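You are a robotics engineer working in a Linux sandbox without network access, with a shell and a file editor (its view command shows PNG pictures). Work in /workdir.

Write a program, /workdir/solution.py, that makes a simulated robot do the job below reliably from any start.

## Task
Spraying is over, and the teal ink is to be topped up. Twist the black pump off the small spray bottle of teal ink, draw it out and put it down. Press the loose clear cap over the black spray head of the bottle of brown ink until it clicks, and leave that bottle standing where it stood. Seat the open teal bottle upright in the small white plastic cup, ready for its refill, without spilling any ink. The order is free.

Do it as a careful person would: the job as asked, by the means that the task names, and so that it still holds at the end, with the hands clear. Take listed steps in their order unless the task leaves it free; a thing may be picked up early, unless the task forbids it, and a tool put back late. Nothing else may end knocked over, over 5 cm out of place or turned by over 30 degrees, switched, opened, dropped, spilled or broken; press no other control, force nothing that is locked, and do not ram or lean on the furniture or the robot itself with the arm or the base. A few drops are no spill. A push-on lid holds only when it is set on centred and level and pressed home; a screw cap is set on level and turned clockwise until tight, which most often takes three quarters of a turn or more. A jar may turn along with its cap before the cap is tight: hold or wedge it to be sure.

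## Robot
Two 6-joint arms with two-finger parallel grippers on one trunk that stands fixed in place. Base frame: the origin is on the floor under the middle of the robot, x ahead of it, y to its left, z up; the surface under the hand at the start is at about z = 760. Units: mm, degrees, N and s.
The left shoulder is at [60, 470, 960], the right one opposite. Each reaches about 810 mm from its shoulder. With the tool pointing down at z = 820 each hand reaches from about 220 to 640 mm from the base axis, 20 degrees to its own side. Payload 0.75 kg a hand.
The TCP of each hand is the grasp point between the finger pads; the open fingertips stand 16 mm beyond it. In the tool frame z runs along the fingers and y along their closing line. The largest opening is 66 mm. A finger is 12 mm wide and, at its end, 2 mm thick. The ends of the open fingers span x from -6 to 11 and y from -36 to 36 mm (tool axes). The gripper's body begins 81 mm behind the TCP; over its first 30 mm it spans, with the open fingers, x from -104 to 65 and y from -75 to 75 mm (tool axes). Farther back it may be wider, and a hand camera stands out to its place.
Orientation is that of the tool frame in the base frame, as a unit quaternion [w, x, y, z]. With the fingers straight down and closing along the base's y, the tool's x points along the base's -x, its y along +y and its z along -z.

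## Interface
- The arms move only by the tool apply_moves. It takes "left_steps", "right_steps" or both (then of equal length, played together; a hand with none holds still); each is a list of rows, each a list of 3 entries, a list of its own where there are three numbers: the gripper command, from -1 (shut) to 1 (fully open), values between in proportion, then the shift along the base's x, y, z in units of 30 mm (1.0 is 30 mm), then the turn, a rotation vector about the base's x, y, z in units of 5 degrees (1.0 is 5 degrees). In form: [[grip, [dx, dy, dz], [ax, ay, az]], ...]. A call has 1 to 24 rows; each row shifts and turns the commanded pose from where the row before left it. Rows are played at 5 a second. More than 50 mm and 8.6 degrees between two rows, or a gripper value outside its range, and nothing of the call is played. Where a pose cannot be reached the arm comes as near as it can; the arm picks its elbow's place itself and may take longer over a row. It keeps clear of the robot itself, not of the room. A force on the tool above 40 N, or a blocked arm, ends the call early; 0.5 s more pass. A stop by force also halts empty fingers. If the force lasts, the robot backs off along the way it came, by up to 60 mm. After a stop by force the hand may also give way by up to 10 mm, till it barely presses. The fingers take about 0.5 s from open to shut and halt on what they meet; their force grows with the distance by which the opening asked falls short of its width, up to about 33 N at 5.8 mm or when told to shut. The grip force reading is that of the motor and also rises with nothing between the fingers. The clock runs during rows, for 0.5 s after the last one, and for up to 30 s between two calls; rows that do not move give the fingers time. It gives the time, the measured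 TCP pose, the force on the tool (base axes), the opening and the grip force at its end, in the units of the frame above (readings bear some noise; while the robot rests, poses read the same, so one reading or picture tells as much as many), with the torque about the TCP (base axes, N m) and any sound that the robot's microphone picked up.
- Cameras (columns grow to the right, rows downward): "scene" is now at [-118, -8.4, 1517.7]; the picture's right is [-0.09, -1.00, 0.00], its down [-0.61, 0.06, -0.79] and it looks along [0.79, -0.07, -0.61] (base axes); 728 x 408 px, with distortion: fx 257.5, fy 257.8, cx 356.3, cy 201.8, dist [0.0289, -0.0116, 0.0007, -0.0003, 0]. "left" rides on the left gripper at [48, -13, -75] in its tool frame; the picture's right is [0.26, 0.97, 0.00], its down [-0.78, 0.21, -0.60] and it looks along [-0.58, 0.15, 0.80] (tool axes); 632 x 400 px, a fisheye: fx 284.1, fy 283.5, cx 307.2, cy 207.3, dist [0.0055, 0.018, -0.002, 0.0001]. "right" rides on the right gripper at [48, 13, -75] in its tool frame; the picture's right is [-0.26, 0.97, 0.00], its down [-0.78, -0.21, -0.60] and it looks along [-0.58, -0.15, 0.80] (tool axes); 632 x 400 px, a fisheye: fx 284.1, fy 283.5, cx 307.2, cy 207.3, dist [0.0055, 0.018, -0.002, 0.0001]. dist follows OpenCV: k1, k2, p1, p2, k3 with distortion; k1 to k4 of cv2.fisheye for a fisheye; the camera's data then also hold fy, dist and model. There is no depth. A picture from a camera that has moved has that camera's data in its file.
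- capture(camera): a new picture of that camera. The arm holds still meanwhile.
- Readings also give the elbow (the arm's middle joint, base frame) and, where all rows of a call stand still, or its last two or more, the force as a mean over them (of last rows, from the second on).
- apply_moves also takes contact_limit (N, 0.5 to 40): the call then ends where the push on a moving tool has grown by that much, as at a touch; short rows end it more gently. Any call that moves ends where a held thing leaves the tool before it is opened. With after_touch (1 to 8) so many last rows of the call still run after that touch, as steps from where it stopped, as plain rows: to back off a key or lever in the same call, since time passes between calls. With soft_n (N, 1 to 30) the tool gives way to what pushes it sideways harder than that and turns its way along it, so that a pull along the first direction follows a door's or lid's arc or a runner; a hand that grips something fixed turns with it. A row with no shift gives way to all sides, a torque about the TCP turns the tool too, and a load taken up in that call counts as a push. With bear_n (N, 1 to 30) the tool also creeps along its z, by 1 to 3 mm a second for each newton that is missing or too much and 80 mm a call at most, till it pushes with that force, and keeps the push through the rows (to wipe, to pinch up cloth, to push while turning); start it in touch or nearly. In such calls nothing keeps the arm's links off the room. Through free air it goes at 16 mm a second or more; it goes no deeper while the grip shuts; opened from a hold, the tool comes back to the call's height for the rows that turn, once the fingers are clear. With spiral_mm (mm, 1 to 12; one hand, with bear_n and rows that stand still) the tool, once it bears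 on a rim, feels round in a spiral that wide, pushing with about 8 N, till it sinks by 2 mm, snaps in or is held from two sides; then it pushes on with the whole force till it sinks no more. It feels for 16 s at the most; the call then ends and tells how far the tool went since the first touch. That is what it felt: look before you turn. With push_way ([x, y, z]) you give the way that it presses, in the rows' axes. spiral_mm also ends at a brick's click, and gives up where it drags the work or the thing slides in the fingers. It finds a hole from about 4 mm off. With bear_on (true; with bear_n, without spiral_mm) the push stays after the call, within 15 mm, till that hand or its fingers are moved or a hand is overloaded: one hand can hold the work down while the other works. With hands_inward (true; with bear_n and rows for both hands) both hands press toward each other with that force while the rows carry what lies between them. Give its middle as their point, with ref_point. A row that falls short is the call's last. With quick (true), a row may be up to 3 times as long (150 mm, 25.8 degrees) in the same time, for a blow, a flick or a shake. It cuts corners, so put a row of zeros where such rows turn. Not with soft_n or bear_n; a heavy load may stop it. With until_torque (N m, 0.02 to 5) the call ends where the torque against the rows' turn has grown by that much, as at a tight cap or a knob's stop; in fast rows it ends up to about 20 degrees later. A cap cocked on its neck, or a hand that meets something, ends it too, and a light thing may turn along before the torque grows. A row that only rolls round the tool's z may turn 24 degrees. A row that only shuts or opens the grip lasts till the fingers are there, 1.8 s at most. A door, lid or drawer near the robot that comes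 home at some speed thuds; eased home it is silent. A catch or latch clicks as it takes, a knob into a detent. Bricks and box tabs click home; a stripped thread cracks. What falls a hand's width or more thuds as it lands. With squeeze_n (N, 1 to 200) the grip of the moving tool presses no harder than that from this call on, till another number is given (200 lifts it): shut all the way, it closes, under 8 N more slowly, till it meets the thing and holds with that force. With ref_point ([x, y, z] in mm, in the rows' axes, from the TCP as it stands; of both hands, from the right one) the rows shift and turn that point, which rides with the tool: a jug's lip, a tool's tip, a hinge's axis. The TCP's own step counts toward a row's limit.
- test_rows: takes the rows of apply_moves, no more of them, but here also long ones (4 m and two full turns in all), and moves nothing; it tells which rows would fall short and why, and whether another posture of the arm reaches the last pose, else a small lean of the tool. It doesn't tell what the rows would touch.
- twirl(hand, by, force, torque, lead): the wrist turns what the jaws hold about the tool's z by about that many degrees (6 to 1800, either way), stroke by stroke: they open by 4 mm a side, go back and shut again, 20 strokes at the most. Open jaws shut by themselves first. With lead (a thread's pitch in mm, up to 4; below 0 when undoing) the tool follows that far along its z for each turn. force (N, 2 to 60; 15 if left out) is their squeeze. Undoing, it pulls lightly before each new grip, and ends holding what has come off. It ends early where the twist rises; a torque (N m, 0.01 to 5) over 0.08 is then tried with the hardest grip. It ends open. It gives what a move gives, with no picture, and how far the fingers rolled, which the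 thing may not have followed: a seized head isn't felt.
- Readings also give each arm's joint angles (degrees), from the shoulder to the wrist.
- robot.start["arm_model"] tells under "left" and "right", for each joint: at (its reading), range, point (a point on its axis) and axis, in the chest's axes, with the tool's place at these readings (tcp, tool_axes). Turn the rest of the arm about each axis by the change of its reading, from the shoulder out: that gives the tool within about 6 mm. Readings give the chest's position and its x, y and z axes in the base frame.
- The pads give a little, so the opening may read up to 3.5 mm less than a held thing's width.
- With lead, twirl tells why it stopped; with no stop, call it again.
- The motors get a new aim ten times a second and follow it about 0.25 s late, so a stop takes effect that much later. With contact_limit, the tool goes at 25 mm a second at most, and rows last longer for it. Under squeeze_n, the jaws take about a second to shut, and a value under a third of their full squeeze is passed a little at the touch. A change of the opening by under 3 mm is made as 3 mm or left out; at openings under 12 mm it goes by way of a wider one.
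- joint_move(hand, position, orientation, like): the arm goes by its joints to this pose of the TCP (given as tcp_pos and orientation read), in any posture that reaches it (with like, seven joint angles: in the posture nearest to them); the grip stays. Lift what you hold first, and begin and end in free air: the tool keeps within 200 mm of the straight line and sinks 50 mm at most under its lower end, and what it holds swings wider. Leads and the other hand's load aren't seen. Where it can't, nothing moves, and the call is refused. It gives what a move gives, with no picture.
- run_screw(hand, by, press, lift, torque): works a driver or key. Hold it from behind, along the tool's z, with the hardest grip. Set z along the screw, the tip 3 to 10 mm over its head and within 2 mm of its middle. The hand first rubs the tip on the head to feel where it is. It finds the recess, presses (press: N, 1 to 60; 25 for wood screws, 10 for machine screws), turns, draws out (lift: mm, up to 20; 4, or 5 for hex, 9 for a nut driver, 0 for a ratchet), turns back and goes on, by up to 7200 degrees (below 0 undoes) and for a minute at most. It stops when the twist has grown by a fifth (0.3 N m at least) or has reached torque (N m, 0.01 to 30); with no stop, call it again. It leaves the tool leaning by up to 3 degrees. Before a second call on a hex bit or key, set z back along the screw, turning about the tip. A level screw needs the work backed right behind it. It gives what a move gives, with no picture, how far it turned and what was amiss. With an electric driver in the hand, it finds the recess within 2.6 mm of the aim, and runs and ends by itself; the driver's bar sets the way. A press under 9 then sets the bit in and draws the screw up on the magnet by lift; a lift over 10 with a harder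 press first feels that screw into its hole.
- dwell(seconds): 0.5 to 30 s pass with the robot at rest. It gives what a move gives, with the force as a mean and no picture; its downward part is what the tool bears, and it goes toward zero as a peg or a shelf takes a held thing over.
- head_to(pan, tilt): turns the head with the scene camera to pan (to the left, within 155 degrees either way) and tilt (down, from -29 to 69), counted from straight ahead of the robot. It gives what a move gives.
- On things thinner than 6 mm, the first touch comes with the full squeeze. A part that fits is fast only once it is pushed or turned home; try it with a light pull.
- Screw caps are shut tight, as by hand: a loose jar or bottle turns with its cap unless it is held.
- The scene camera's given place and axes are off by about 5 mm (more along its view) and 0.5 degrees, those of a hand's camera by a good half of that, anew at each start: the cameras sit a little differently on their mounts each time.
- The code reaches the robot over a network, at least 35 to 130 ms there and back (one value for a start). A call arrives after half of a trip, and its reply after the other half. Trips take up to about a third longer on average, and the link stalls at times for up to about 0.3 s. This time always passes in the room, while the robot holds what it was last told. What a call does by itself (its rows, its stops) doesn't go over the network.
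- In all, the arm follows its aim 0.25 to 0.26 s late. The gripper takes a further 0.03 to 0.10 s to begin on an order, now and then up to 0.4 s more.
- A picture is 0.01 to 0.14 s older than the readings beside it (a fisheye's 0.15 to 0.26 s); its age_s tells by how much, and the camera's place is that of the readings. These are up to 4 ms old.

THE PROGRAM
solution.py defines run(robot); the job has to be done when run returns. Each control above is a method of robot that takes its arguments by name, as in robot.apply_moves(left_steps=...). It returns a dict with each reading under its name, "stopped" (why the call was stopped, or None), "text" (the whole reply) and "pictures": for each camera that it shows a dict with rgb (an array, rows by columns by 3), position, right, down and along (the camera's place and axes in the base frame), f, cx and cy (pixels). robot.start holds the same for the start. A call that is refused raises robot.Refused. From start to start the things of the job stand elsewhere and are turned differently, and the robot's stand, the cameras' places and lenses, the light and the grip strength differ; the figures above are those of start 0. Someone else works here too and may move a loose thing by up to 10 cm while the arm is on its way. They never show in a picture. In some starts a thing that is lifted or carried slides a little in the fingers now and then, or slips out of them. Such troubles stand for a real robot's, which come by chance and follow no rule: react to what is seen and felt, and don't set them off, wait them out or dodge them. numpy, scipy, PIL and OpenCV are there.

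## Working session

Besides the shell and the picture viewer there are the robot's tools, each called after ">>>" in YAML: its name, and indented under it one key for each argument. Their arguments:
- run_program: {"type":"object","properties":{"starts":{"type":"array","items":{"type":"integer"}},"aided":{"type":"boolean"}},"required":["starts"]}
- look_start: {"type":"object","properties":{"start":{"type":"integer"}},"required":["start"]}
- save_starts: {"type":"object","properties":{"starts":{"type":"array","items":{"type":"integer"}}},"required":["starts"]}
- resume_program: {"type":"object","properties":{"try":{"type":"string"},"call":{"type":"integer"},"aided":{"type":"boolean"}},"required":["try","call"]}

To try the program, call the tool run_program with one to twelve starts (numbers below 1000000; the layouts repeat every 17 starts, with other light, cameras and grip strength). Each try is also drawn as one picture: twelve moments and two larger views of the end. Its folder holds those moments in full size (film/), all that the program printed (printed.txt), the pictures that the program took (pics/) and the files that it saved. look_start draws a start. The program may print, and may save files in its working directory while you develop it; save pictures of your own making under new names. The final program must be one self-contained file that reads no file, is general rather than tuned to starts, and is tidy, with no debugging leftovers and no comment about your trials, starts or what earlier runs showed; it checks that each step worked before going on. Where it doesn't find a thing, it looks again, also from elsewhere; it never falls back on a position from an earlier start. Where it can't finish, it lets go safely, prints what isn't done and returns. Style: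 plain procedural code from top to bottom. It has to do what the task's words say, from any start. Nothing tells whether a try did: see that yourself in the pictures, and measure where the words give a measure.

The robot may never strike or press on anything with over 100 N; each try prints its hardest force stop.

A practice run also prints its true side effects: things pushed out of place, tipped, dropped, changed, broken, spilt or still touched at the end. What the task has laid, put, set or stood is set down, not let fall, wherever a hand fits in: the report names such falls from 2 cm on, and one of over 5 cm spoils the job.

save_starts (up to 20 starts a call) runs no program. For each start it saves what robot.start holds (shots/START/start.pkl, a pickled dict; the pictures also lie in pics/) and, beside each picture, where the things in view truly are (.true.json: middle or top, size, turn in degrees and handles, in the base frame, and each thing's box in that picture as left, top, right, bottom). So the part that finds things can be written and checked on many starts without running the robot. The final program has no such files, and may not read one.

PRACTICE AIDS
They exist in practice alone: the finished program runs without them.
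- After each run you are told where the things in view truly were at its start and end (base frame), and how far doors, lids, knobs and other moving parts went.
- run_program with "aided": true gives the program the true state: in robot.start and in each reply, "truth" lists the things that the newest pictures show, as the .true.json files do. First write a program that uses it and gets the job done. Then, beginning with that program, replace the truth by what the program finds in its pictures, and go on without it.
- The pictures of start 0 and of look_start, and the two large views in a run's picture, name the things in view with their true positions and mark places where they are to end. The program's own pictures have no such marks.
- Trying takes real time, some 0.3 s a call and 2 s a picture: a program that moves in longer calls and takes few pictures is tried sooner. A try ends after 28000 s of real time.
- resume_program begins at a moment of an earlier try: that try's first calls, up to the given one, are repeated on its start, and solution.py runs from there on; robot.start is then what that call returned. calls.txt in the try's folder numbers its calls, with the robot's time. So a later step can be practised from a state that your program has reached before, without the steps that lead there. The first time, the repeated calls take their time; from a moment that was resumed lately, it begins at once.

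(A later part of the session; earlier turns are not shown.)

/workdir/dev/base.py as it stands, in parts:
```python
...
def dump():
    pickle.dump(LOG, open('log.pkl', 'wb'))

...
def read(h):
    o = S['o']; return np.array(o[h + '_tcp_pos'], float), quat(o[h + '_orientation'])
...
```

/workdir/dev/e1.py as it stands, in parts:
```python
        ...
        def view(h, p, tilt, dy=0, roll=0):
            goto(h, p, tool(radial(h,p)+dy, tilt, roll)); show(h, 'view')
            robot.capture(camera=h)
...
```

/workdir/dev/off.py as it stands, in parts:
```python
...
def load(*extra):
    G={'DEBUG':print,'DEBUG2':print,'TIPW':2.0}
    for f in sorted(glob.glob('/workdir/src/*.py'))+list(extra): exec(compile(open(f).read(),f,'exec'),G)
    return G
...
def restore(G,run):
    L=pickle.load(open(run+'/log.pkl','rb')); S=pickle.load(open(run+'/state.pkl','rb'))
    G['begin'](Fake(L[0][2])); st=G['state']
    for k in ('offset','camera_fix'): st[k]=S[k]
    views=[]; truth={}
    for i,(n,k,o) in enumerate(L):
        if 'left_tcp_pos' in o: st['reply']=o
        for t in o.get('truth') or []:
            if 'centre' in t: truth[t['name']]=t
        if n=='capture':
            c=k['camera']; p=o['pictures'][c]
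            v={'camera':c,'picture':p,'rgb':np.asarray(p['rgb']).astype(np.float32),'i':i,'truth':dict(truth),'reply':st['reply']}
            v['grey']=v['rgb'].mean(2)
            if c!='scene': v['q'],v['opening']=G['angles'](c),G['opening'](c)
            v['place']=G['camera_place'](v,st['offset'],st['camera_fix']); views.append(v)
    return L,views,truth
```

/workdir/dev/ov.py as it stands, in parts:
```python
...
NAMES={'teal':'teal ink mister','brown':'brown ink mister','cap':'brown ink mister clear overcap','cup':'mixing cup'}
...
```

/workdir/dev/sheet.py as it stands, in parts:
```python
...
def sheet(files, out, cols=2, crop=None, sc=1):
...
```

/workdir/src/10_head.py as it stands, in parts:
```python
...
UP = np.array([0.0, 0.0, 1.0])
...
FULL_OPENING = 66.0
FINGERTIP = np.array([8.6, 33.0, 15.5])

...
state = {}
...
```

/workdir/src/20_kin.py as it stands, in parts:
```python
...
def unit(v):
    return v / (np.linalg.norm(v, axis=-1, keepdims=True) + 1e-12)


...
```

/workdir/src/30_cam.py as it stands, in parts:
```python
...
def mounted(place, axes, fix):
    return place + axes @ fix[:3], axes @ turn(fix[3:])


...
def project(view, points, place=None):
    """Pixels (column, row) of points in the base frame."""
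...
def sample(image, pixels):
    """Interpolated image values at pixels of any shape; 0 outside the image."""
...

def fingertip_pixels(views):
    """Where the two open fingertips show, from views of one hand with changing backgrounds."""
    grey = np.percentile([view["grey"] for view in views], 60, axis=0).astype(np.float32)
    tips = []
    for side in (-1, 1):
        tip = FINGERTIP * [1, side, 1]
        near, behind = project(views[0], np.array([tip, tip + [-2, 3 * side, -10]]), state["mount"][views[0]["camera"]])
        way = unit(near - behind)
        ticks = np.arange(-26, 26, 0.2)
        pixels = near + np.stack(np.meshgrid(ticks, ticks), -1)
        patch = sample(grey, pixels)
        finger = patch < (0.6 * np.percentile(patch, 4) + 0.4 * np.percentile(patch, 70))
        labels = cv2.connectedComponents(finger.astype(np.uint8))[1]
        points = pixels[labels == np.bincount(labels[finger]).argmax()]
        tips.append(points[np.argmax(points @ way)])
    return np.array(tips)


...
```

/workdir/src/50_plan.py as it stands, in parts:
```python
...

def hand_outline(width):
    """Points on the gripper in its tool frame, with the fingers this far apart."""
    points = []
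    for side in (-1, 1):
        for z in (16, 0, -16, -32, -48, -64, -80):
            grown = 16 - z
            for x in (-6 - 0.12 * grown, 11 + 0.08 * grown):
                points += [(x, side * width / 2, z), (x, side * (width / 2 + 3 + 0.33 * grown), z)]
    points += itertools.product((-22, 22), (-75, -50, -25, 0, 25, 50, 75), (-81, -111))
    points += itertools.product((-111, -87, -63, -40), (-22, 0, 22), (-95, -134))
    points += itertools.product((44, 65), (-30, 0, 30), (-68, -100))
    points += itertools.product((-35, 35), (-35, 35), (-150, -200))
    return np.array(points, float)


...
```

View /workdir/pics/sheet.png

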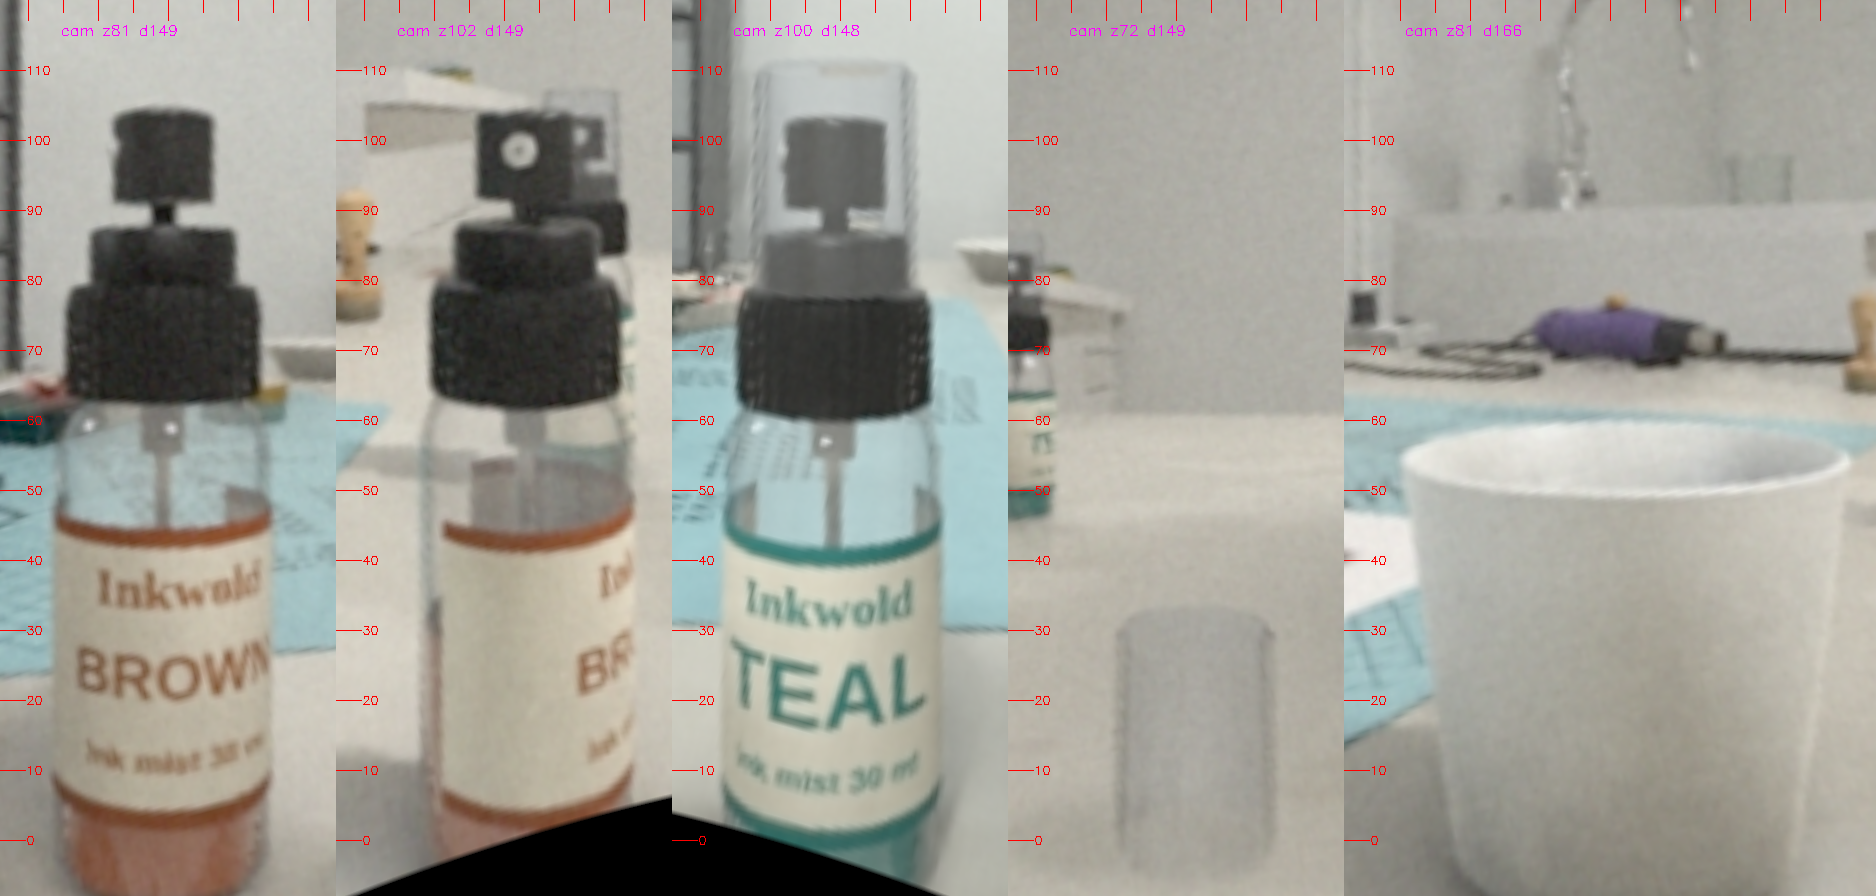

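```bash
cd /workdir && cat > src/40_see.py <<'EOF'
# ---------------------------------------------------------------- seeing the things

def wall(low, high, radius, shade, top_radius=None, count=6):
    """Edge samples on both outlines of a round wall: height, radius, azimuth, kind, shade."""
    return [(z, r, side, 0, shade) for side in (-90, 90)
            for z, r in zip(np.linspace(low, high, count), np.linspace(radius, top_radius or radius, count))]


def arc(height, radius, first, last, shade, count=9):
    """Edge samples on a ring, with the azimuth counted from the camera's side."""
    return [(height, radius, azimuth, 1, shade) for azimuth in np.linspace(first, last, count)]


# Shade is 1 where the wall's inside or what is above a ring is the darker, -1 the reverse, 0 unknown.
BODY = arc(47.3, 15, -65, 65, 1) + arc(50, 15, -65, 65, -1) + arc(13.7, 15, -65, 65, -1) + wall(14, 48, 15.1, 0)
COLLAR = wall(66.5, 79.5, 13.5, 1, count=8) + arc(65, 13.3, -70, 70, 1, 11)
HEAD = wall(94, 104, 7, 1) + arc(105.5, 6.8, 110, 250, -1)
SHAPES = {name: np.array(samples) for name, samples in {
    "brown": BODY + COLLAR + HEAD + wall(82, 87, 10.1, 1, count=3),
    "teal": BODY + COLLAR + HEAD + wall(84, 110, 11.6, 0, count=4) + arc(112, 11.2, 110, 250, 0, 6),
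    "cap": wall(2, 29, 11.6, 0, count=12) + arc(0, 11.5, -75, 75, 0, 10) + arc(31, 11.2, 0, 345, 0, 24),
    "cup": wall(6, 52, 23.5, 0, 31, 8) + arc(55.5, 31.3, 0, 348, 0, 30) + arc(0, 22.5, -60, 60, 0, 6),
}.items()}


def finger_mask(view):
    """1 where the picture shows the room, 0 where it shows the hand's own fingers or nothing."""
    rows, columns = view["grey"].shape
    mask = np.zeros((rows, columns), np.uint8)
    mask[2:-2, 2:-2] = 1
    if view["camera"] != "scene":
        y, x = np.mgrid[:rows, :columns]
        mask[np.hypot(x - view["picture"]["cx"], y - view["picture"]["cy"]) > 305] = 0
        mount = mounted(*state["mount"][view["camera"]], state["camera_fix"][view["camera"]])
        for side in (-1, 1):
            pixels = project(view, finger_outline(view["opening"], side), mount)
            cv2.fillConvexPoly(mask, cv2.convexHull(np.round(pixels).astype(np.int32)), 0)
    return cv2.erode(mask, np.ones((3, 3))).astype(np.float32)


def slopes(view, blur):
    """Gradients of the logarithmic picture: along columns and rows for each colour, and the mask."""
    if ("slopes", blur) not in view:
        image = np.log(cv2.GaussianBlur(view["rgb"], (0, 0), blur) + 20)
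        gradients = [cv2.Sobel(image, -1, dx, 1 - dx, ksize=1, scale=1.25 * blur) for dx in (1, 0)]
        if "mask" not in view:
            view["mask"] = finger_mask(view)
        view["slopes", blur] = [gradient * view["mask"][..., None] for gradient in gradients]
    return view["slopes", blur]


def edge_points(shape, feet, axes, eye):
    """Places and directions of a shape's edge samples, for many feet and axes, as seen from the eye."""
    height, radius, azimuth, ring, _ = shape.T
    away = eye - feet
    level = away - (away * axes).sum(-1, keepdims=True) * axes
    distance = np.linalg.norm(level, axis=-1, keepdims=True)
    front = unit(level)[:, None]
    across = np.cross(axes, unit(level))[:, None]
    grazing = np.sign(azimuth) * np.arccos(np.minimum(radius / distance, 1))
    angle = np.where(ring > 0, np.radians(azimuth), grazing)[..., None]
    outward = np.cos(angle) * front + np.sin(angle) * across
    points = feet[:, None] + height[:, None] * axes[:, None] + radius[:, None] * outward
    darker = np.where(ring[:, None] > 0, axes[:, None], -outward)
    along = np.where(ring[:, None] > 0, np.cos(angle) * across - np.sin(angle) * front, axes[:, None])
    return points, along, darker


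def edge_score(view, shape, feet, axes, blur):
    """How well the picture's edges fit the shape at each of these poses, and how much of it is in view."""
    points, along, darker = edge_points(shape, feet, np.broadcast_to(axes, feet.shape), view["place"][0])
    pixels = project(view, points)
    tangent = unit(project(view, points + 0.5 * along) - pixels)
    normal = tangent[..., ::-1] * [1, -1]
    normal *= np.sign(((project(view, points + 0.5 * darker) - pixels) * normal).sum(-1, keepdims=True))
    dx, dy = (sample(gradient, pixels) for gradient in slopes(view, blur))
    over = dx * normal[..., :1] + dy * normal[..., 1:]
    beside = dx * tangent[..., :1] + dy * tangent[..., 1:]
    size = np.linalg.norm(over, axis=-1)
    fit = np.where(shape[:, 4] == 0, size, -shape[:, 4] * over.sum(-1) / np.sqrt(3))
    softness = np.where(shape[:, 4] == 0, 0.04, 0.15)
    score = np.arcsinh(fit / softness) - np.arcsinh(np.linalg.norm(beside, axis=-1) / softness)
    return score.mean(-1), sample(view["mask"], pixels).mean(-1)


def fit_shape(views, shape, foot, axis=UP, shifts=np.eye(3)[:2] * 4, leans=()):
    """Search round a pose, along the given shifts of the foot and leans of the axis, for the best fit."""
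    random = np.random.default_rng(0)
    ways = np.array([np.r_[way, 0, 0, 0] for way in shifts] + [np.r_[way] for way in leans])
    best, spread = np.zeros(len(ways)), np.eye(len(ways))
    for blur in (2.0, 2.0, 1.0, 1.0, 1.0, 1.0):
        tries = best + random.normal(size=(150 * len(ways), len(ways))) @ spread
        tries[0] = best
        poses = np.r_[foot, axis] + tries @ ways
        score = sum(edge_score(view, shape, poses[:, :3], unit(poses[:, 3:]), blur)[0] for view in views)
        elite = tries[np.argsort(-score)[:12]]
        best = elite[0]
        spread = np.linalg.cholesky((elite - best).T @ (elite - best) / 8 + 0.04 * spread.T @ spread).T
    found = np.r_[foot, axis] + best @ ways
    return found[:3], unit(found[3:]), score.max() / len(views)


EOF
python3 - <<'EOF'
p=open('/workdir/src/50_plan.py').read()
a=p.index('def hand_outline'); b=p.index('    points += itertools.product((-22, 22)')
p=p[:a]+'''def finger_outline(width, side):
    """Points on one finger in the tool frame, with the fingers this far apart."""
    return np.array([(x, side * (width / 2 + thickness), 16 - back) for back in range(0, 97, 16)
                     for x in (-6 - 0.12 * back, 9 + 0.1 * back) for thickness in (0, 2.5 + 0.4 * back)])


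def hand_outline(width):
    """Points on the whole gripper in its tool frame."""
    points = list(finger_outline(width, -1)) + list(finger_outline(width, 1))
'''+p[b:]
open('/workdir/src/50_plan.py','w').write(p)
EOF
cat > dev/fit1.py <<'EOF'
from off import *
import cv2,time,re
from ov import NAMES
G=load(); st=G['state']
def draw(v,shape,foot,axis=np.array([0,0,1.]),sc=3,half=90,mask=True):
    P=G['edge_points'](shape,foot[None],axis[None],v['place'][0])[0][0]; U=G['project'](v,P)
    rgb=255*(v['rgb']/255)**0.75
    if mask: rgb=rgb+(1-G['finger_mask'](v))[...,None]*[0,0,50]
    im=cv2.resize(np.clip(rgb,0,255).astype(np.uint8),None,fx=sc,fy=sc,interpolation=cv2.INTER_CUBIC)
    for u in U: cv2.circle(im,tuple(np.round((u+.5)*sc-.5).astype(int).tolist()),1,(255,0,0),-1)
    c=np.round((U.max(0)+U.min(0))/2*sc).astype(int); h=int(half*sc)
    im=np.pad(im,((h,h),(h,h),(0,0))); c=np.clip(c,0,np.array(im.shape[1::-1])-2*h)
    return im[c[1]:c[1]+2*h,c[0]:c[0]+2*h].copy()
def save(ims,c):
    ims=ims+[ims[0]*0]*(-len(ims)%c)
    cv2.imwrite('/workdir/pics/sheet.png',np.vstack([np.hstack(ims[i:i+c]) for i in range(0,len(ims),c)])[...,::-1])
if __name__=='__main__':
  for run in sys.argv[1:]:
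    L,views,truth=restore(G,'/workdir/runs/'+run); ims=[]
    for l in open('/workdir/runs/'+run+'/printed.txt'):
        m=re.match(r'\[\d+ #(\d+)\] view (\w+) (\w+) (\S+) (\S+)',l)
        if not m: continue
        v=min(views,key=lambda v:abs(v['i']+1-int(m[1]))); n=m[3]; f=np.array(truth[NAMES[n]]['centre'][:2]+[760.]); t=time.time()
        a,_,s=G['fit_shape']([v],G['SHAPES'][n],f)
        b,_,s3=G['fit_shape']([v],G['SHAPES'][n],a,shifts=np.eye(3)*2.5)
        print(m[1],m[2],n,m[4],m[5],(a-f)[:2],'%.2f'%s,'|',b-f,'%.2f'%s3,np.round(v['q']),'%.2fs'%(time.time()-t))
        ims.append(draw(v,G['SHAPES'][n],b,sc=1.7,half=90))
    save(ims,6)
EOF
cd dev && python3 fit1.py 008_start9 008_start0
```

```text
76 left teal 62 35 [ 6.32 -3.85] 0.58 | [-3.82 -0.51 -2.99] 1.76 [ 71.  60.  54. -75.  41.  94.] 0.20s
83 left brown 25 0 [-6.61 -0.21] 1.32 | [-4.49 -2.41 -5.76] 1.50 [50. 38. 66. -2. 48. -1.] 0.17s
90 left brown 35 -45 [-6.19 -0.25] 1.29 | [-5.99 -3.91 -4.84] 1.70 [ 39.  42.  63.  32.  56. -70.] 0.17s
97 left brown 35 45 [-7.68 -0.44] 1.07 | [-3.2  -0.36 -6.62] 1.49 [ 60.  42.  63. -35.  56.  67.] 0.17s
104 left brown 62 35 [-8.95  0.38] 1.01 | [-4.02 -0.52 -2.04] 1.87 [ 67.  39.  96. -95.  42. 126.] 0.17s
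111 left brown 62 -35 [-5.75 -0.37] 1.37 | [-5.   -5.47 -2.22] 1.75 [  32.   37.   95.   88.   41. -124.] 0.17s
118 left cap 0 0 [-7.05 -0.3 ] 1.29 | [-5.98 -1.24 -3.71] 1.39 [50. 36. 82. -2. 60. -1.] 0.11s
125 left cap 0 60 [-7.66 -1.41] 1.59 | [-6.86 -0.92 -2.36] 1.62 [50. 35. 82. -2. 61. 59.] 0.11s
132 left cap 25 0 [-7.44  1.26] 1.27 | [-5.41 -0.75 -2.46] 1.36 [ 50.  22. 110.  -2.  20.  -1.] 0.11s
139 left cap 35 -45 [-6.06  1.01] 1.17 | [-6.09 -3.95 -3.54] 1.47 [  36.   27.  107.   49.   36. -100.] 0.11s
146 left cap 35 45 [-7.67 -0.81] 1.06 | [-6.62 -0.88 -1.89] 1.12 [ 64.  26. 107. -54.  36.  97.] 0.11s
153 left cap 62 35 [-8.36 -0.24] 1.13 | [-1.02 -1.45 -2.34] 1.43 [  75.   26.  127. -105.   49.  148.] 0.11s
160 left cap 62 -35 [-5.53 -0.77] 1.24 | [-4.6  -5.95 -2.2 ] 1.45 [  25.   27.  127.  101.   49. -151.] 0.11s
167 left cup 0 0 [-6.8  -0.69] 2.10 | [-6.27 -0.89 -2.46] 2.32 [38. 32. 81. -2. 65. -1.] 0.10s
174 left cup 0 60 [-7.1  -0.71] 2.17 | [-6.65 -0.27 -2.58] 2.36 [38. 31. 80. -2. 67. 59.] 0.10s
181 left cup 25 0 [-7.29  0.08] 1.46 | [-6.54 -0.35 -1.33] 1.56 [ 38.  17. 112.  -2.  25.  -2.] 0.10s
188 left cup 35 -45 [-4.95 -1.34] 1.37 | [-4.53 -3.44 -2.33] 1.63 [ 22.  21. 108.  45.  40. -96.] 0.11s
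195 left cup 35 45 [-6.88 -0.83] 1.25 | [-5.46 -0.17 -2.42] 1.40 [ 53.  21. 108. -49.  40.  93.] 0.11s
202 left cup 62 35 [-7.59 -0.62] 1.51 | [-4.3  -0.57 -1.39] 1.80 [  66.   24.  129. -102.   50.  147.] 0.11s
209 left cup 62 -35 [-5.22 -1.52] 1.46 | [-4.68 -1.85 -0.34] 1.48 [  10.   24.  129.   98.   50. -151.] 0.11s
217 right teal 0 0 [-5.94  2.21] 0.63 | [-5.11  2.51 -9.22] 0.88 [39. 36. 65. -2. 77.  5.] 0.18s
224 right teal 0 60 [-8.35 -0.47] 0.60 | [-7.5   3.65 -8.71] 0.87 [ 39.  36.  63.  -2.  78. -56.] 0.19s
231 right teal 25 0 [-7.22  1.64] 1.19 | [-4.72  2.96 -5.67] 1.44 [39. 19. 98. -2. 36.  5.] 0.19s
238 right teal 35 -45 [-7.58  1.38] 1.04 | [-4.43  0.5  -4.9 ] 1.34 [ 52.  23.  96. -42.  47.  87.] 0.19s
245 right teal 35 45 [-7.29  1.1 ] 1.12 | [-6.85  4.58 -4.79] 1.39 [ 26.  23.  96.  38.  47. -78.] 0.19s
252 right teal 62 35 [-7.94 -0.59] 0.91 | [-6.36  3.63 -1.58] 1.54 [  16.   28.  119.   99.   47. -138.] 0.19s
259 right teal 62 -35 [-8.49  1.75] 1.29 | [-3.47  1.68 -2.45] 1.67 [  61.   24.  120. -100.   47.  144.] 0.18s
266 right brown 25 0 [-7.02  1.24] 1.32 | [-5.24  3.08 -5.27] 1.51 [49. 38. 66. -2. 49.  5.] 0.17s
273 right brown 35 -45 [-7.69  1.18] 1.10 | [-4.33  0.96 -5.09] 1.40 [ 60.  42.  62. -35.  57.  74.] 0.17s
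280 right brown 35 45 [-7.21  1.98] 1.28 | [-7.43  5.67 -5.24] 1.53 [ 39.  42.  62.  32.  57. -65.] 0.17s
287 right brown 62 -35 [-8.24  1.9 ] 0.98 | [-3.11  2.74 -2.46] 1.64 [ 67.  37.  95. -92.  43. 127.] 0.17s
294 right cap 25 0 [-8.38  0.39] 1.17 | [-7.04  2.4  -2.81] 1.35 [61. 51. 57. -1. 45.  4.] 0.12s
301 right cap 35 -45 [-9.44  1.42] 1.10 | [-8.55  1.59 -0.7 ] 1.12 [ 71.  55.  53. -36.  54.  75.] 0.12s
308 right cap 35 45 [-7.23  0.02] 1.18 | [-8.48  5.02 -3.63] 1.39 [ 51.  55.  53.  32.  54. -66.] 0.12s
315 right cap 62 -35 [-7.68  1.95] 1.08 | [-2.5   3.81 -2.13] 1.23 [ 78.  45.  86. -91.  42. 125.] 0.12s
322 right cup 62 -35 [-8.96  1.66] 1.24 | [-5.78  3.31 -1.38] 1.53 [ 75.  60.  53. -74.  44. 100.] 0.11s
76 left teal 62 35 [-5.24  2.3 ] 1.26 | [-1.33  1.07 -1.84] 1.73 [ 74.  54.  66. -77.  41. 106.] 0.17s
83 left brown 25 0 [-3.18  0.78] 1.29 | [-1.44 -0.82 -5.28] 1.45 [52. 32. 78.  1. 44.  3.] 0.16s
90 left brown 35 -45 [-3.38  0.45] 1.15 | [-3.7  -3.09 -5.27] 1.47 [ 41.  35.  75.  36.  53. -70.] 0.16s
97 left brown 35 45 [-3.88  1.26] 1.04 | [-0.15  1.16 -5.55] 1.39 [ 64.  35.  75. -35.  52.  76.] 0.17s
104 left brown 62 35 [-4.03  1.69] 1.58 | [-1.43  1.17 -1.11] 1.86 [ 71.  35. 104. -95.  43. 135.] 0.17s
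111 left brown 62 -35 [-2.72 -1.05] 1.61 | [-2.67 -3.52 -1.37] 1.77 [  33.   32.  104.   94.   43. -125.] 0.17s
118 left cap 0 0 [-4.15  1.43] 1.11 | [-2.12 -1.69 -8.87] 1.35 [54. 30. 92.  0. 56.  3.] 0.11s
125 left cap 0 60 [-4.43  0.45] 1.37 | [-4.19  0.58 -0.77] 1.38 [54. 30. 92.  1. 57. 63.] 0.11s
132 left cap 25 0 [-4.24  2.11] 1.13 | [-0.78 -0.86 -4.54] 1.23 [ 54.  18. 118.  -0.  17.   4.] 0.11s
139 left cap 35 -45 [-3.4   1.26] 1.08 | [-3.82 -2.94 -2.99] 1.25 [  39.   22.  115.   56.   35. -101.] 0.11s
146 left cap 35 45 [-4.66  1.05] 0.93 | [-3.54  0.97 -1.15] 0.95 [ 69.  22. 115. -54.  35. 106.] 0.11s
153 left cap 62 -35 [-2.57 -1.09] 1.24 | [-2.52 -2.68 -1.72] 1.30 [  26.   24.  133.  104.   51. -151.] 0.11s
160 left cup 0 0 [-3.98  0.9 ] 2.21 | [-3.8   0.82 -0.94] 2.26 [32. 24. 94.  1. 60.  3.] 0.10s
167 left cup 0 60 [-4.4   0.71] 2.36 | [-4.32  1.47 -1.68] 2.41 [33. 23. 93.  1. 62. 63.] 0.10s
174 left cup 25 0 [-4.43  1.4 ] 1.52 | [-4.09  1.14 -0.62] 1.54 [ 32.  10. 122.   1.  21.   2.] 0.10s
181 left cup 35 -45 [-2.27 -0.66] 1.55 | [-1.84 -1.55 -1.41] 1.66 [ 15.  15. 119.  52.  39. -98.] 0.10s
188 left cup 35 45 [-3.93  1.7 ] 1.44 | [-3.46  1.27 -0.76] 1.45 [ 50.  15. 119. -50.  38. 104.] 0.10s
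195 left cup 62 35 [-3.33  1.55] 1.62 | [-2.76  1.66 -0.11] 1.63 [ 65.  20. 137. -98.  53. 157.] 0.10s
202 left cup 62 -35 [-2.66 -0.06] 1.46 | [-2.48 -0.65 -0.4 ] 1.49 [   0.   20.  137.  100.   53. -151.] 0.10s
210 right teal 0 0 [-2.31  0.42] 0.75 | [-1.67  0.72 -4.4 ] 0.97 [41. 28. 79.  3. 73.  1.] 0.17s
217 right teal 0 60 [-3.18 -0.65] 0.71 | [-2.94  1.87 -5.01] 0.92 [ 41.  28.  78.   2.  75. -59.] 0.17s
224 right teal 25 0 [-2.68  0.63] 1.36 | [-0.56  1.78 -4.98] 1.63 [ 41.  13. 108.   2.  34.   1.] 0.17s
231 right teal 35 -45 [-3.44  0.71] 1.15 | [-0.79  0.19 -4.17] 1.45 [ 55.  17. 106. -40.  46.  87.] 0.17s
238 right teal 35 45 [-2.65  0.33] 1.06 | [-2.41  3.43 -4.21] 1.41 [ 26.  17. 106.  45.  46. -85.] 0.17s
245 right teal 62 35 [-2.88  0.  ] 1.07 | [-2.13  3.23 -1.2 ] 1.53 [  15.   24.  128.  105.   51. -148.] 0.17s
252 right teal 62 -35 [-4.04  0.71] 1.47 | [-0.46  0.79 -1.93] 1.74 [ 66.  20. 128. -97.  51. 145.] 0.17s
259 right brown 25 0 [-3.18  1.09] 1.34 | [-1.94  2.36 -3.75] 1.56 [51. 32. 77.  3. 46.  0.] 0.16s
266 right brown 35 -45 [-3.43  0.52] 1.20 | [-0.85  0.63 -4.25] 1.47 [ 63.  35.  74. -33.  55.  74.] 0.16s
273 right brown 35 45 [-3.38  1.31] 1.35 | [-3.5   3.99 -4.07] 1.59 [ 40.  35.  74.  37.  55. -72.] 0.16s
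280 right brown 62 -35 [-2.87  0.93] 1.48 | [-0.9   1.48 -1.01] 1.67 [ 71.  32. 104. -92.  45. 129.] 0.16s
287 right cap 25 0 [-4.23  0.96] 1.26 | [-3.71  1.89 -1.18] 1.31 [64. 45. 67.  2. 43.  1.] 0.11s
294 right cap 35 -45 [-3.48  0.02] 0.92 | [-1.64  0.39 -1.69] 1.05 [ 74.  49.  64. -35.  51.  76.] 0.11s
301 right cap 35 45 [-4.76  1.19] 1.42 | [-5.16  2.52 -0.98] 1.45 [ 53.  49.  64.  39.  52. -74.] 0.11s
```

View /workdir/pics/sheet.png

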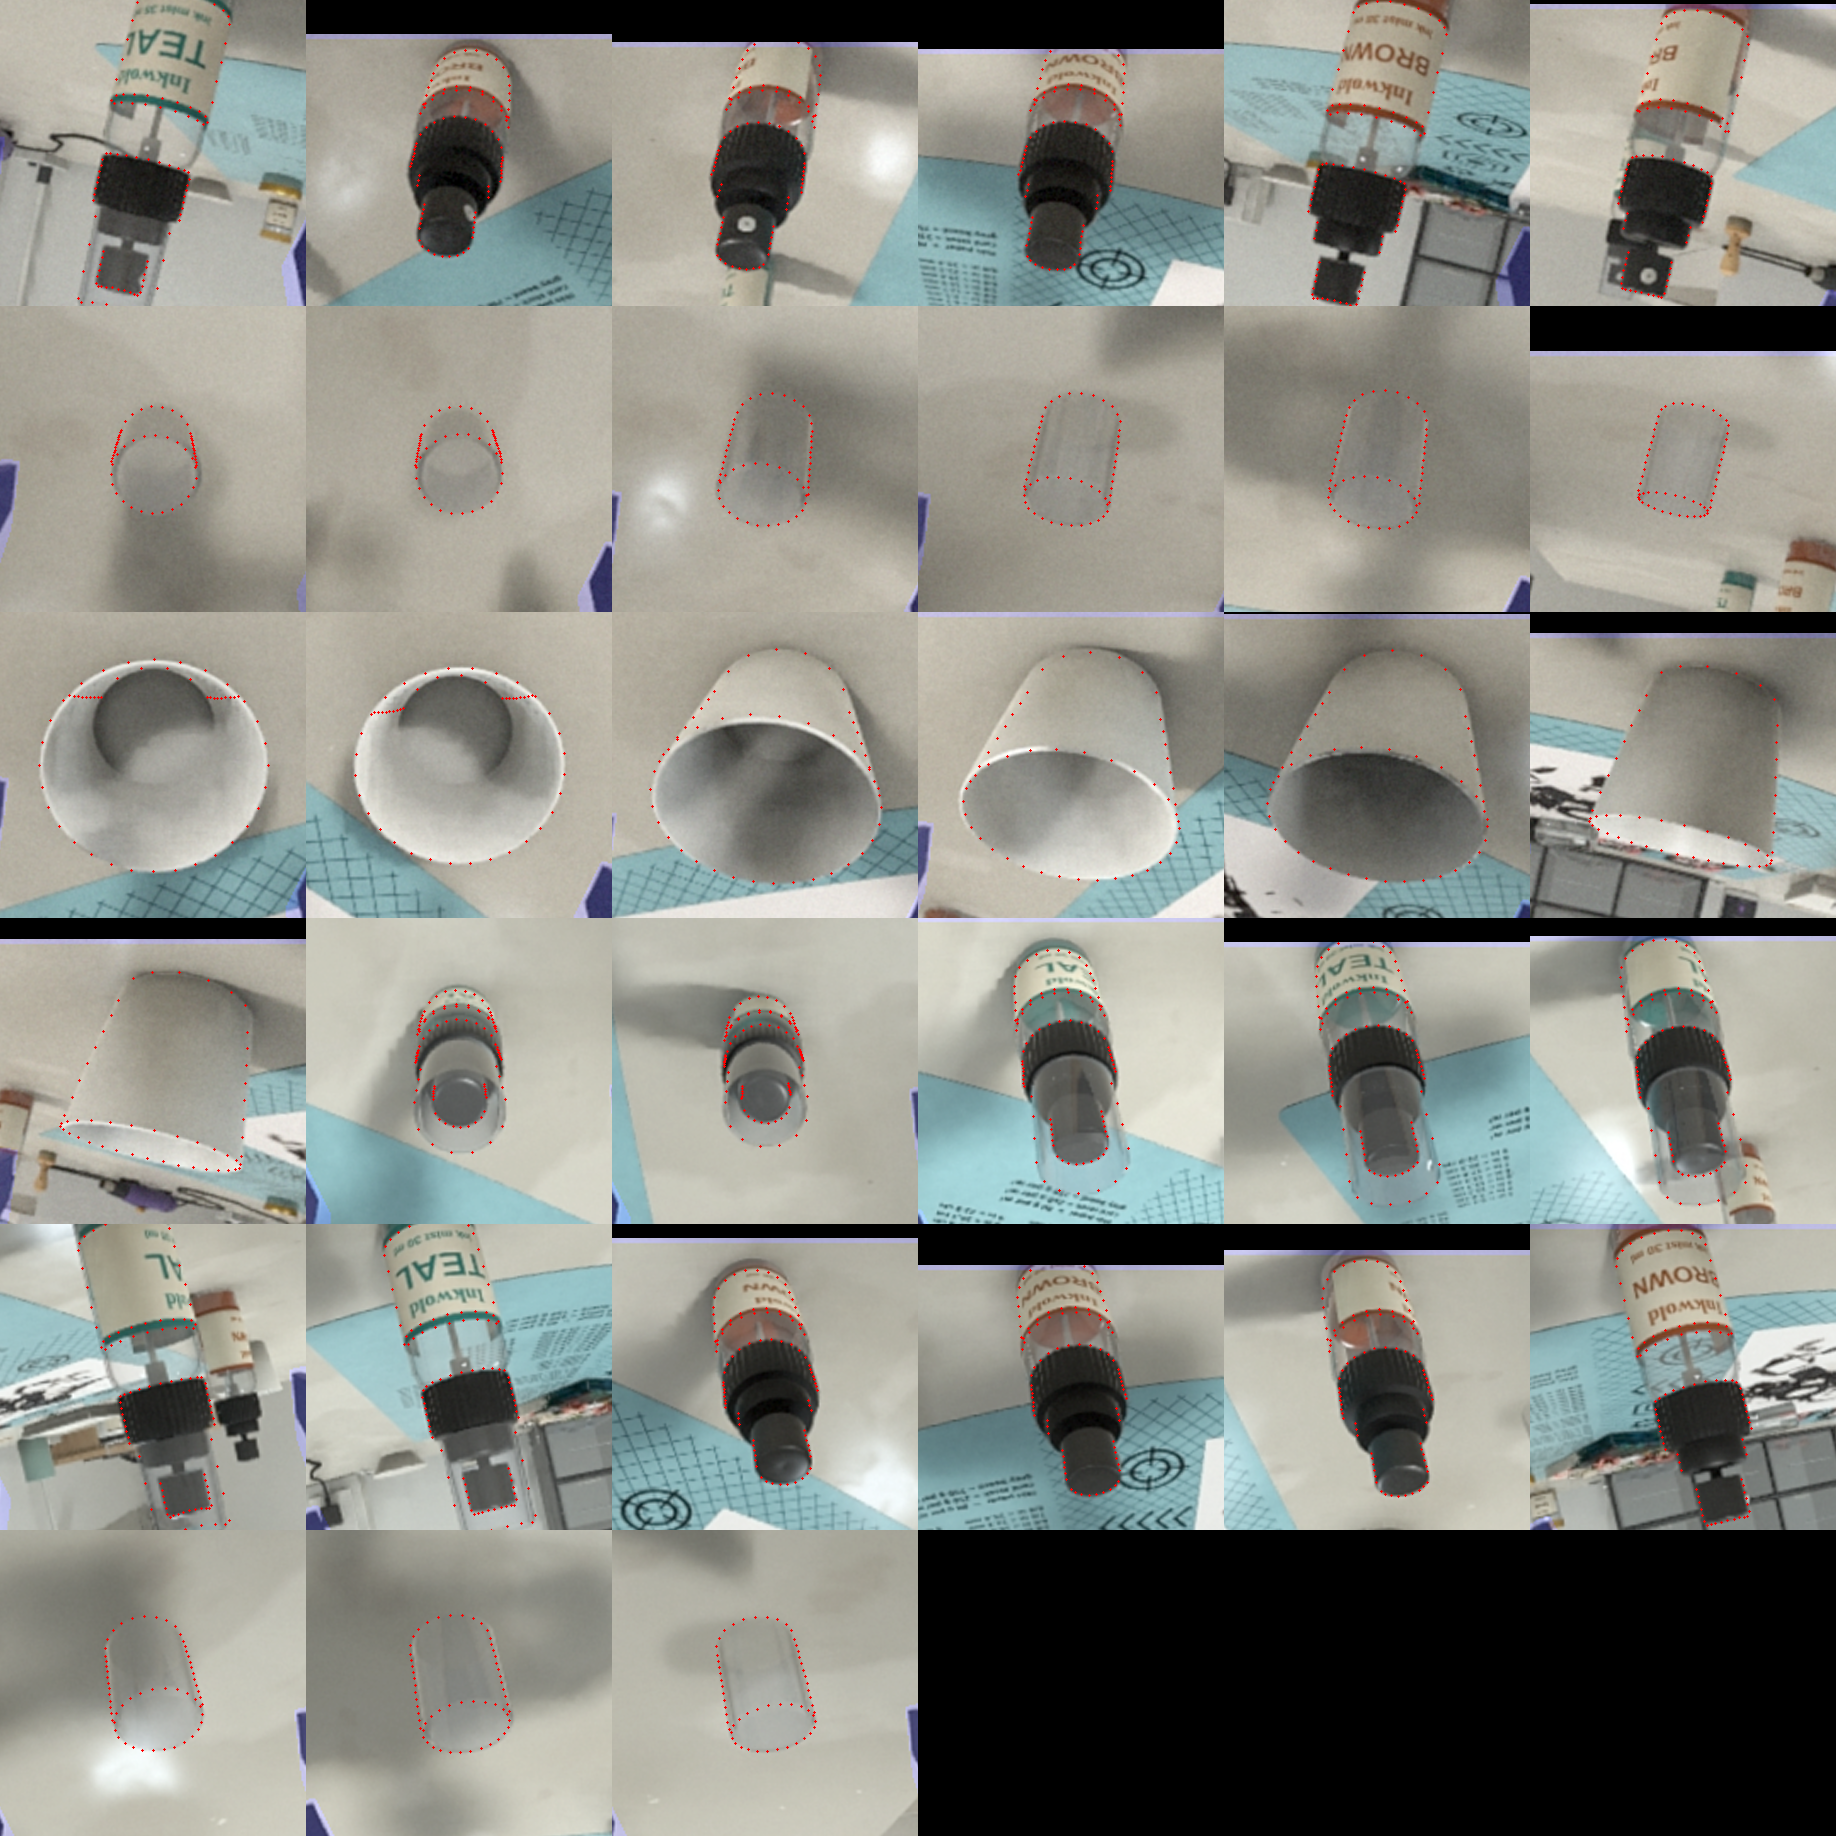

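```bash
cd /workdir/dev && cat > icp.py <<'EOF'
from off import *
import cv2,time,re
from scipy.optimize import least_squares
from ov import NAMES
G=load(); st=G['state']; unit=G['unit']; UP=G['UP']
def measure(v,shape,foot,axis=UP,reach=3.5):
    P,al,dk=[a[0] for a in G['edge_points'](shape,foot[None],axis[None],v['place'][0])]
    U=G['project'](v,P); t=unit(G['project'](v,P+.5*al)-U); n=t[:,::-1]*[1,-1]; n*=np.sign(((G['project'](v,P+.5*dk)-U)*n).sum(-1,keepdims=True))
    s=np.arange(-reach,reach+.01,.1); Q=U[:,None]+s[None,:,None]*n[:,None]
    g=cv2.GaussianBlur(v['rgb'],(0,0),.8); m=G['finger_mask'](v)
    d=np.mean([G['sample'](g,Q+.7*n[:,None]+k*t[:,None])-G['sample'](g,Q-.7*n[:,None]+k*t[:,None]) for k in (-1.5,0,1.5)],0)
    r=np.where(shape[:,4:5]==0,np.linalg.norm(d,axis=-1),-shape[:,4:5]*d.sum(-1)/1.73)
    k=r.argmax(1); ok=(k>3)&(k<len(s)-4)&(r.max(1)>np.where(shape[:,4]==0,5,14))&(G['sample'](m,Q).min(1)>.99)
    return Q[np.arange(len(k)),k],n,ok
def collect(run):
    L,views,truth=restore(G,'/workdir/runs/'+run); obs=[]
    for l in open('/workdir/runs/'+run+'/printed.txt'):
        m=re.match(r'\[\d+ #(\d+)\] view (\w+) (\w+) (\S+) (\S+)',l)
        if not m: continue
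        v=min(views,key=lambda v:abs(v['i']+1-int(m[1]))); n=m[3]; f=np.array(truth[NAMES[n]]['centre'][:2]+[760.])
        if n=='cup' and int(m[4])<20: sh=G['SHAPES'][n][G['SHAPES'][n][:,0]>55]
        else: sh=G['SHAPES'][n]
        a,_,s=G['fit_shape']([v],G['SHAPES'][n],f-[5,0,0]); b,_,s3=G['fit_shape']([v],G['SHAPES'][n],a,shifts=np.eye(3)*2.5)
        Q,N,ok=measure(v,sh,b); obs.append(dict(v=v,n=n,f=f,sh=sh[ok],Q=Q[ok],N=N[ok],tag=m.groups()))
    return dict(obs=obs,views=views,model=st['model'],mount=st['mount'],offset=st['offset'],fix=st['camera_fix'],truth=truth)
if __name__=='__main__':
    D={r:collect(r) for r in sys.argv[1:]}
    for d in D.values():
        for v in d['views']:
            for k in list(v):
                if isinstance(k,tuple) or k=='mask': del v[k]
    pickle.dump(D,open('/tmp/icp.pkl','wb'))
EOF
python3 icp.py 008_start0 008_start9 && cat > icp2.py <<'EOF'
from icp import *
D=pickle.load(open('/tmp/icp.pkl','rb'))
def group(n,s):
    if n in('cap','cup'): return (n,'ring',s[0]) if s[3] else (n,'wall')
    if s[3]: return ('b','ring',s[0])
    return ('b','wall',s[1])
keys=sorted({group(o['n'],s) for d in D.values() for o in d['obs'] for s in o['sh']},key=str)
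for d in D.values():
    for o in d['obs']: o['g']=np.array([keys.index(group(o['n'],s)) for s in o['sh']])
def run(free_things,flex,base):
    nk=len(keys); per=12+12+8+12+6
    sp=np.r_[[1.,1.]*nk,np.tile(np.r_[[1.0,.7,.7,2.5,2.5,2.5]*2,[2,2,2,.3,.3,.3]*2,[10 if free_things else 1e-3]*8,[1 if flex else 1e-4]*12,[5 if base else 1e-3]*6],len(D))]
    def res(x,show=False):
        out=[]; sh=x[:2*nk].reshape(nk,2)
        for k,d in enumerate(D.values()):
            y=x[2*nk+k*per:][:per]; st['model'],st['mount']=d['model'],d['mount']
            for o in d['obs']:
                v=o['v']; h=int(v['camera']=='right'); off=y[6*h:6*h+6].copy()
                p,a,J=G['forward'](v['camera'],v['q']+off)
                com=p-110*a[:,2]; w=p-200*a[:,2]
                tau=np.array([(J[:3,j]+np.cross(J[3:,j],com-p))@[0,0,-1] for j in range(6)])/np.array([1,400,300,100,100,1e9])
                off+=y[32+6*h:38+6*h]*tau
                pl=G['camera_place'](v,{v['camera']:off},{v['camera']:y[12+6*h:18+6*h]}); pl=(pl[0]+y[44+3*h:47+3*h],pl[1])
                f=o['f']+np.r_[y[24+2*list(NAMES).index(o['n']):][:2],0]
                s=o['sh'].copy(); s[:,0]+=sh[o['g'],0]*s[:,3]; s[:,1]+=sh[o['g'],1]
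                P=G['edge_points'](s,f[None],UP[None],pl[0])[0][0]
                e=((G['project'](v,P,pl)-o['Q'])*o['N']).sum(1)
                out.append(e/(1+e*e/.5)**.3*1.0)
                if show: o['e']=e
            for h,hand in enumerate(('left','right')):
                own=[v for v in d['views'][:17] if v['camera']==hand]
                if 'tips'+hand not in d: d['tips'+hand]=G['fingertip_pixels'](own)
                out.append(2*(G['project'](own[0],G['FINGERTIP']*[[1,-1,1],[1,1,1]],G['mounted'](*st['mount'][hand],y[12+6*h:18+6*h]))-d['tips'+hand]).ravel())
        return np.r_[np.concatenate(out),x/sp]
    f=least_squares(res,np.zeros(len(sp)),x_scale=sp,max_nfev=12); x=f.x; res(x,True)
    print('== free',free_things,'flex',flex,'base',base,'cost %.0f'%f.cost,'median',np.median(np.abs(np.concatenate([o['e'] for d in D.values() for o in d['obs']]))))
    for k,(r,d) in enumerate(D.items()):
        y=x[2*nk+k*per:][:per]; print(r,'off',y[:12],'\n   was',np.r_[d['offset']['left'],d['offset']['right']],'\n   fix',y[12:24],'\n   was',np.r_[d['fix']['left'],d['fix']['right']])
        if free_things: print('   things',y[24:32])
        if flex: print('   flex',y[32:44])
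        if base: print('   base',y[44:])
    return x[:2*nk].reshape(nk,2)
run(0,0,0); run(0,0,1); s=run(0,1,1)
for k,v in zip(keys,s): print([str(a) for a in k],v)
EOF
time python3 icp2.py
```

```text
== free 0 flex 0 base 0 cost 1056 median 0.629491695964174
008_start0 off [-0.08  0.51 -0.89 -0.86  2.02 -3.22  0.76  0.62 -0.3  -2.33  0.04 -1.17] 
   was [ 0.14  0.33 -0.62 -0.76  2.26 -3.    1.09  0.35 -0.05 -2.33  0.08 -0.91] 
   fix [ 0.91 -0.06  2.88  0.19 -0.72 -0.24 -1.08 -2.48  3.16 -0.06 -0.03  0.15] 
   was [-0.25 -0.57  2.73 -0.1  -0.1  -0.02 -1.21 -2.12  3.47  0.17 -0.12  0.15]
008_start9 off [-1.23  0.31 -0.61  1.82  2.42  0.79 -1.23  0.5  -0.45  1.79  1.85 -4.54] 
   was [-0.71  0.21 -0.35  1.91  2.76  1.36 -0.58 -0.    0.28  1.73  1.87 -4.53] 
   fix [ 1.51 -4.35 -2.35  0.22 -0.67 -0.35  2.91 -2.37 -1.76 -0.05 -0.01 -0.02] 
   was [-0.18 -4.53 -2.38  0.21  0.18 -0.03  2.76 -2.41 -1.31  0.12 -0.02  0.03]
== free 0 flex 0 base 1 cost 693 median 0.3919880781961066
008_start0 off [ 0.2   0.1  -0.48 -0.87  2.14 -2.82  0.65  0.87 -0.15 -2.33  0.05 -0.95] 
   was [ 0.14  0.33 -0.62 -0.76  2.26 -3.    1.09  0.35 -0.05 -2.33  0.08 -0.91] 
   fix [-0.15  0.19  2.77  0.3  -0.23 -0.01 -0.92 -2.29  3.38  0.11 -0.18  0.11] 
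   was [-0.25 -0.57  2.73 -0.1  -0.1  -0.02 -1.21 -2.12  3.47  0.17 -0.12  0.15]
   base [ 3.84 -0.46 -0.13  0.58  2.31  4.89]
008_start9 off [-0.67 -0.17 -0.1   1.81  2.6   1.51 -0.57  0.07  0.44  1.77  1.79 -4.47] 
   was [-0.71  0.21 -0.35  1.91  2.76  1.36 -0.58 -0.    0.28  1.73  1.87 -4.53] 
   fix [ 0.28 -3.84 -2.47  0.53 -0.17 -0.09  3.06 -2.1  -1.79  0.29 -0.05 -0.05] 
   was [-0.18 -4.53 -2.38  0.21  0.18 -0.03  2.76 -2.41 -1.31  0.12 -0.02  0.03]
   base [ 6.68  1.33 -0.15  8.3  -1.19  3.31]
== free 0 flex 1 base 1 cost 666 median 0.367056696056498
008_start0 off [ 0.2   0.54 -0.69 -0.87  2.1  -2.82  0.72 -0.57  0.45 -2.3  -0.06 -1.07] 
   was [ 0.14  0.33 -0.62 -0.76  2.26 -3.    1.09  0.35 -0.05 -2.33  0.08 -0.91] 
   fix [-0.1  -0.11  2.86  0.17 -0.26 -0.03 -0.87 -1.87  3.3   0.33 -0.15  0.08] 
   was [-0.25 -0.57  2.73 -0.1  -0.1  -0.02 -1.21 -2.12  3.47  0.17 -0.12  0.15]
   flex [ 0.   -0.22  0.23  0.21  0.11  0.   -0.    0.63 -0.19 -0.19  0.09  0.  ]
   base [ 3.87 -0.63  1.83  1.64  2.22  0.96]
008_start9 off [-0.66  0.16 -0.27  1.81  2.56  1.5  -0.59  0.28  0.33  1.76  1.88 -4.45] 
   was [-0.71  0.21 -0.35  1.91  2.76  1.36 -0.58 -0.    0.28  1.73  1.87 -4.53] 
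   fix [ 0.27 -4.13 -2.32  0.42 -0.16 -0.11  2.97 -2.02 -2.    0.28 -0.03 -0.04] 
   was [-0.18 -4.53 -2.38  0.21  0.18 -0.03  2.76 -2.41 -1.31  0.12 -0.02  0.03]
   flex [ 0.   -0.18  0.25  0.22  0.11  0.   -0.   -0.09 -0.04  0.11 -0.04 -0.  ]
   base [ 6.94  1.08  1.53  7.92 -1.26  3.23]
['b', 'ring', '105.5'] [-1.08 -0.42]
['b', 'ring', '112.0'] [-0.5  -0.57]
['b', 'ring', '13.7'] [0.86 0.21]
['b', 'ring', '47.3'] [0.32 0.33]
['b', 'ring', '50.0'] [-0.07 -0.19]
['b', 'ring', '65.0'] [0.34 0.12]
['b', 'wall', '10.1'] [-0.   -0.04]
['b', 'wall', '11.6'] [ 0.   -0.32]
['b', 'wall', '13.5'] [-0.    0.09]
['b', 'wall', '15.1'] [-0.   -0.03]
['b', 'wall', '7.0'] [ 0.   -0.01]
['cap', 'ring', '0.0'] [-0.29 -0.58]
['cap', 'ring', '31.0'] [-0.44 -0.04]
['cap', 'wall'] [ 0.  -0.2]
['cup', 'ring', '0.0'] [0.6  0.76]
['cup', 'ring', '55.5'] [ 0.27 -0.19]
['cup', 'wall'] [0.   0.33]
real	2m42.150s
user	2m49.073s
sys	0m0.263s
```

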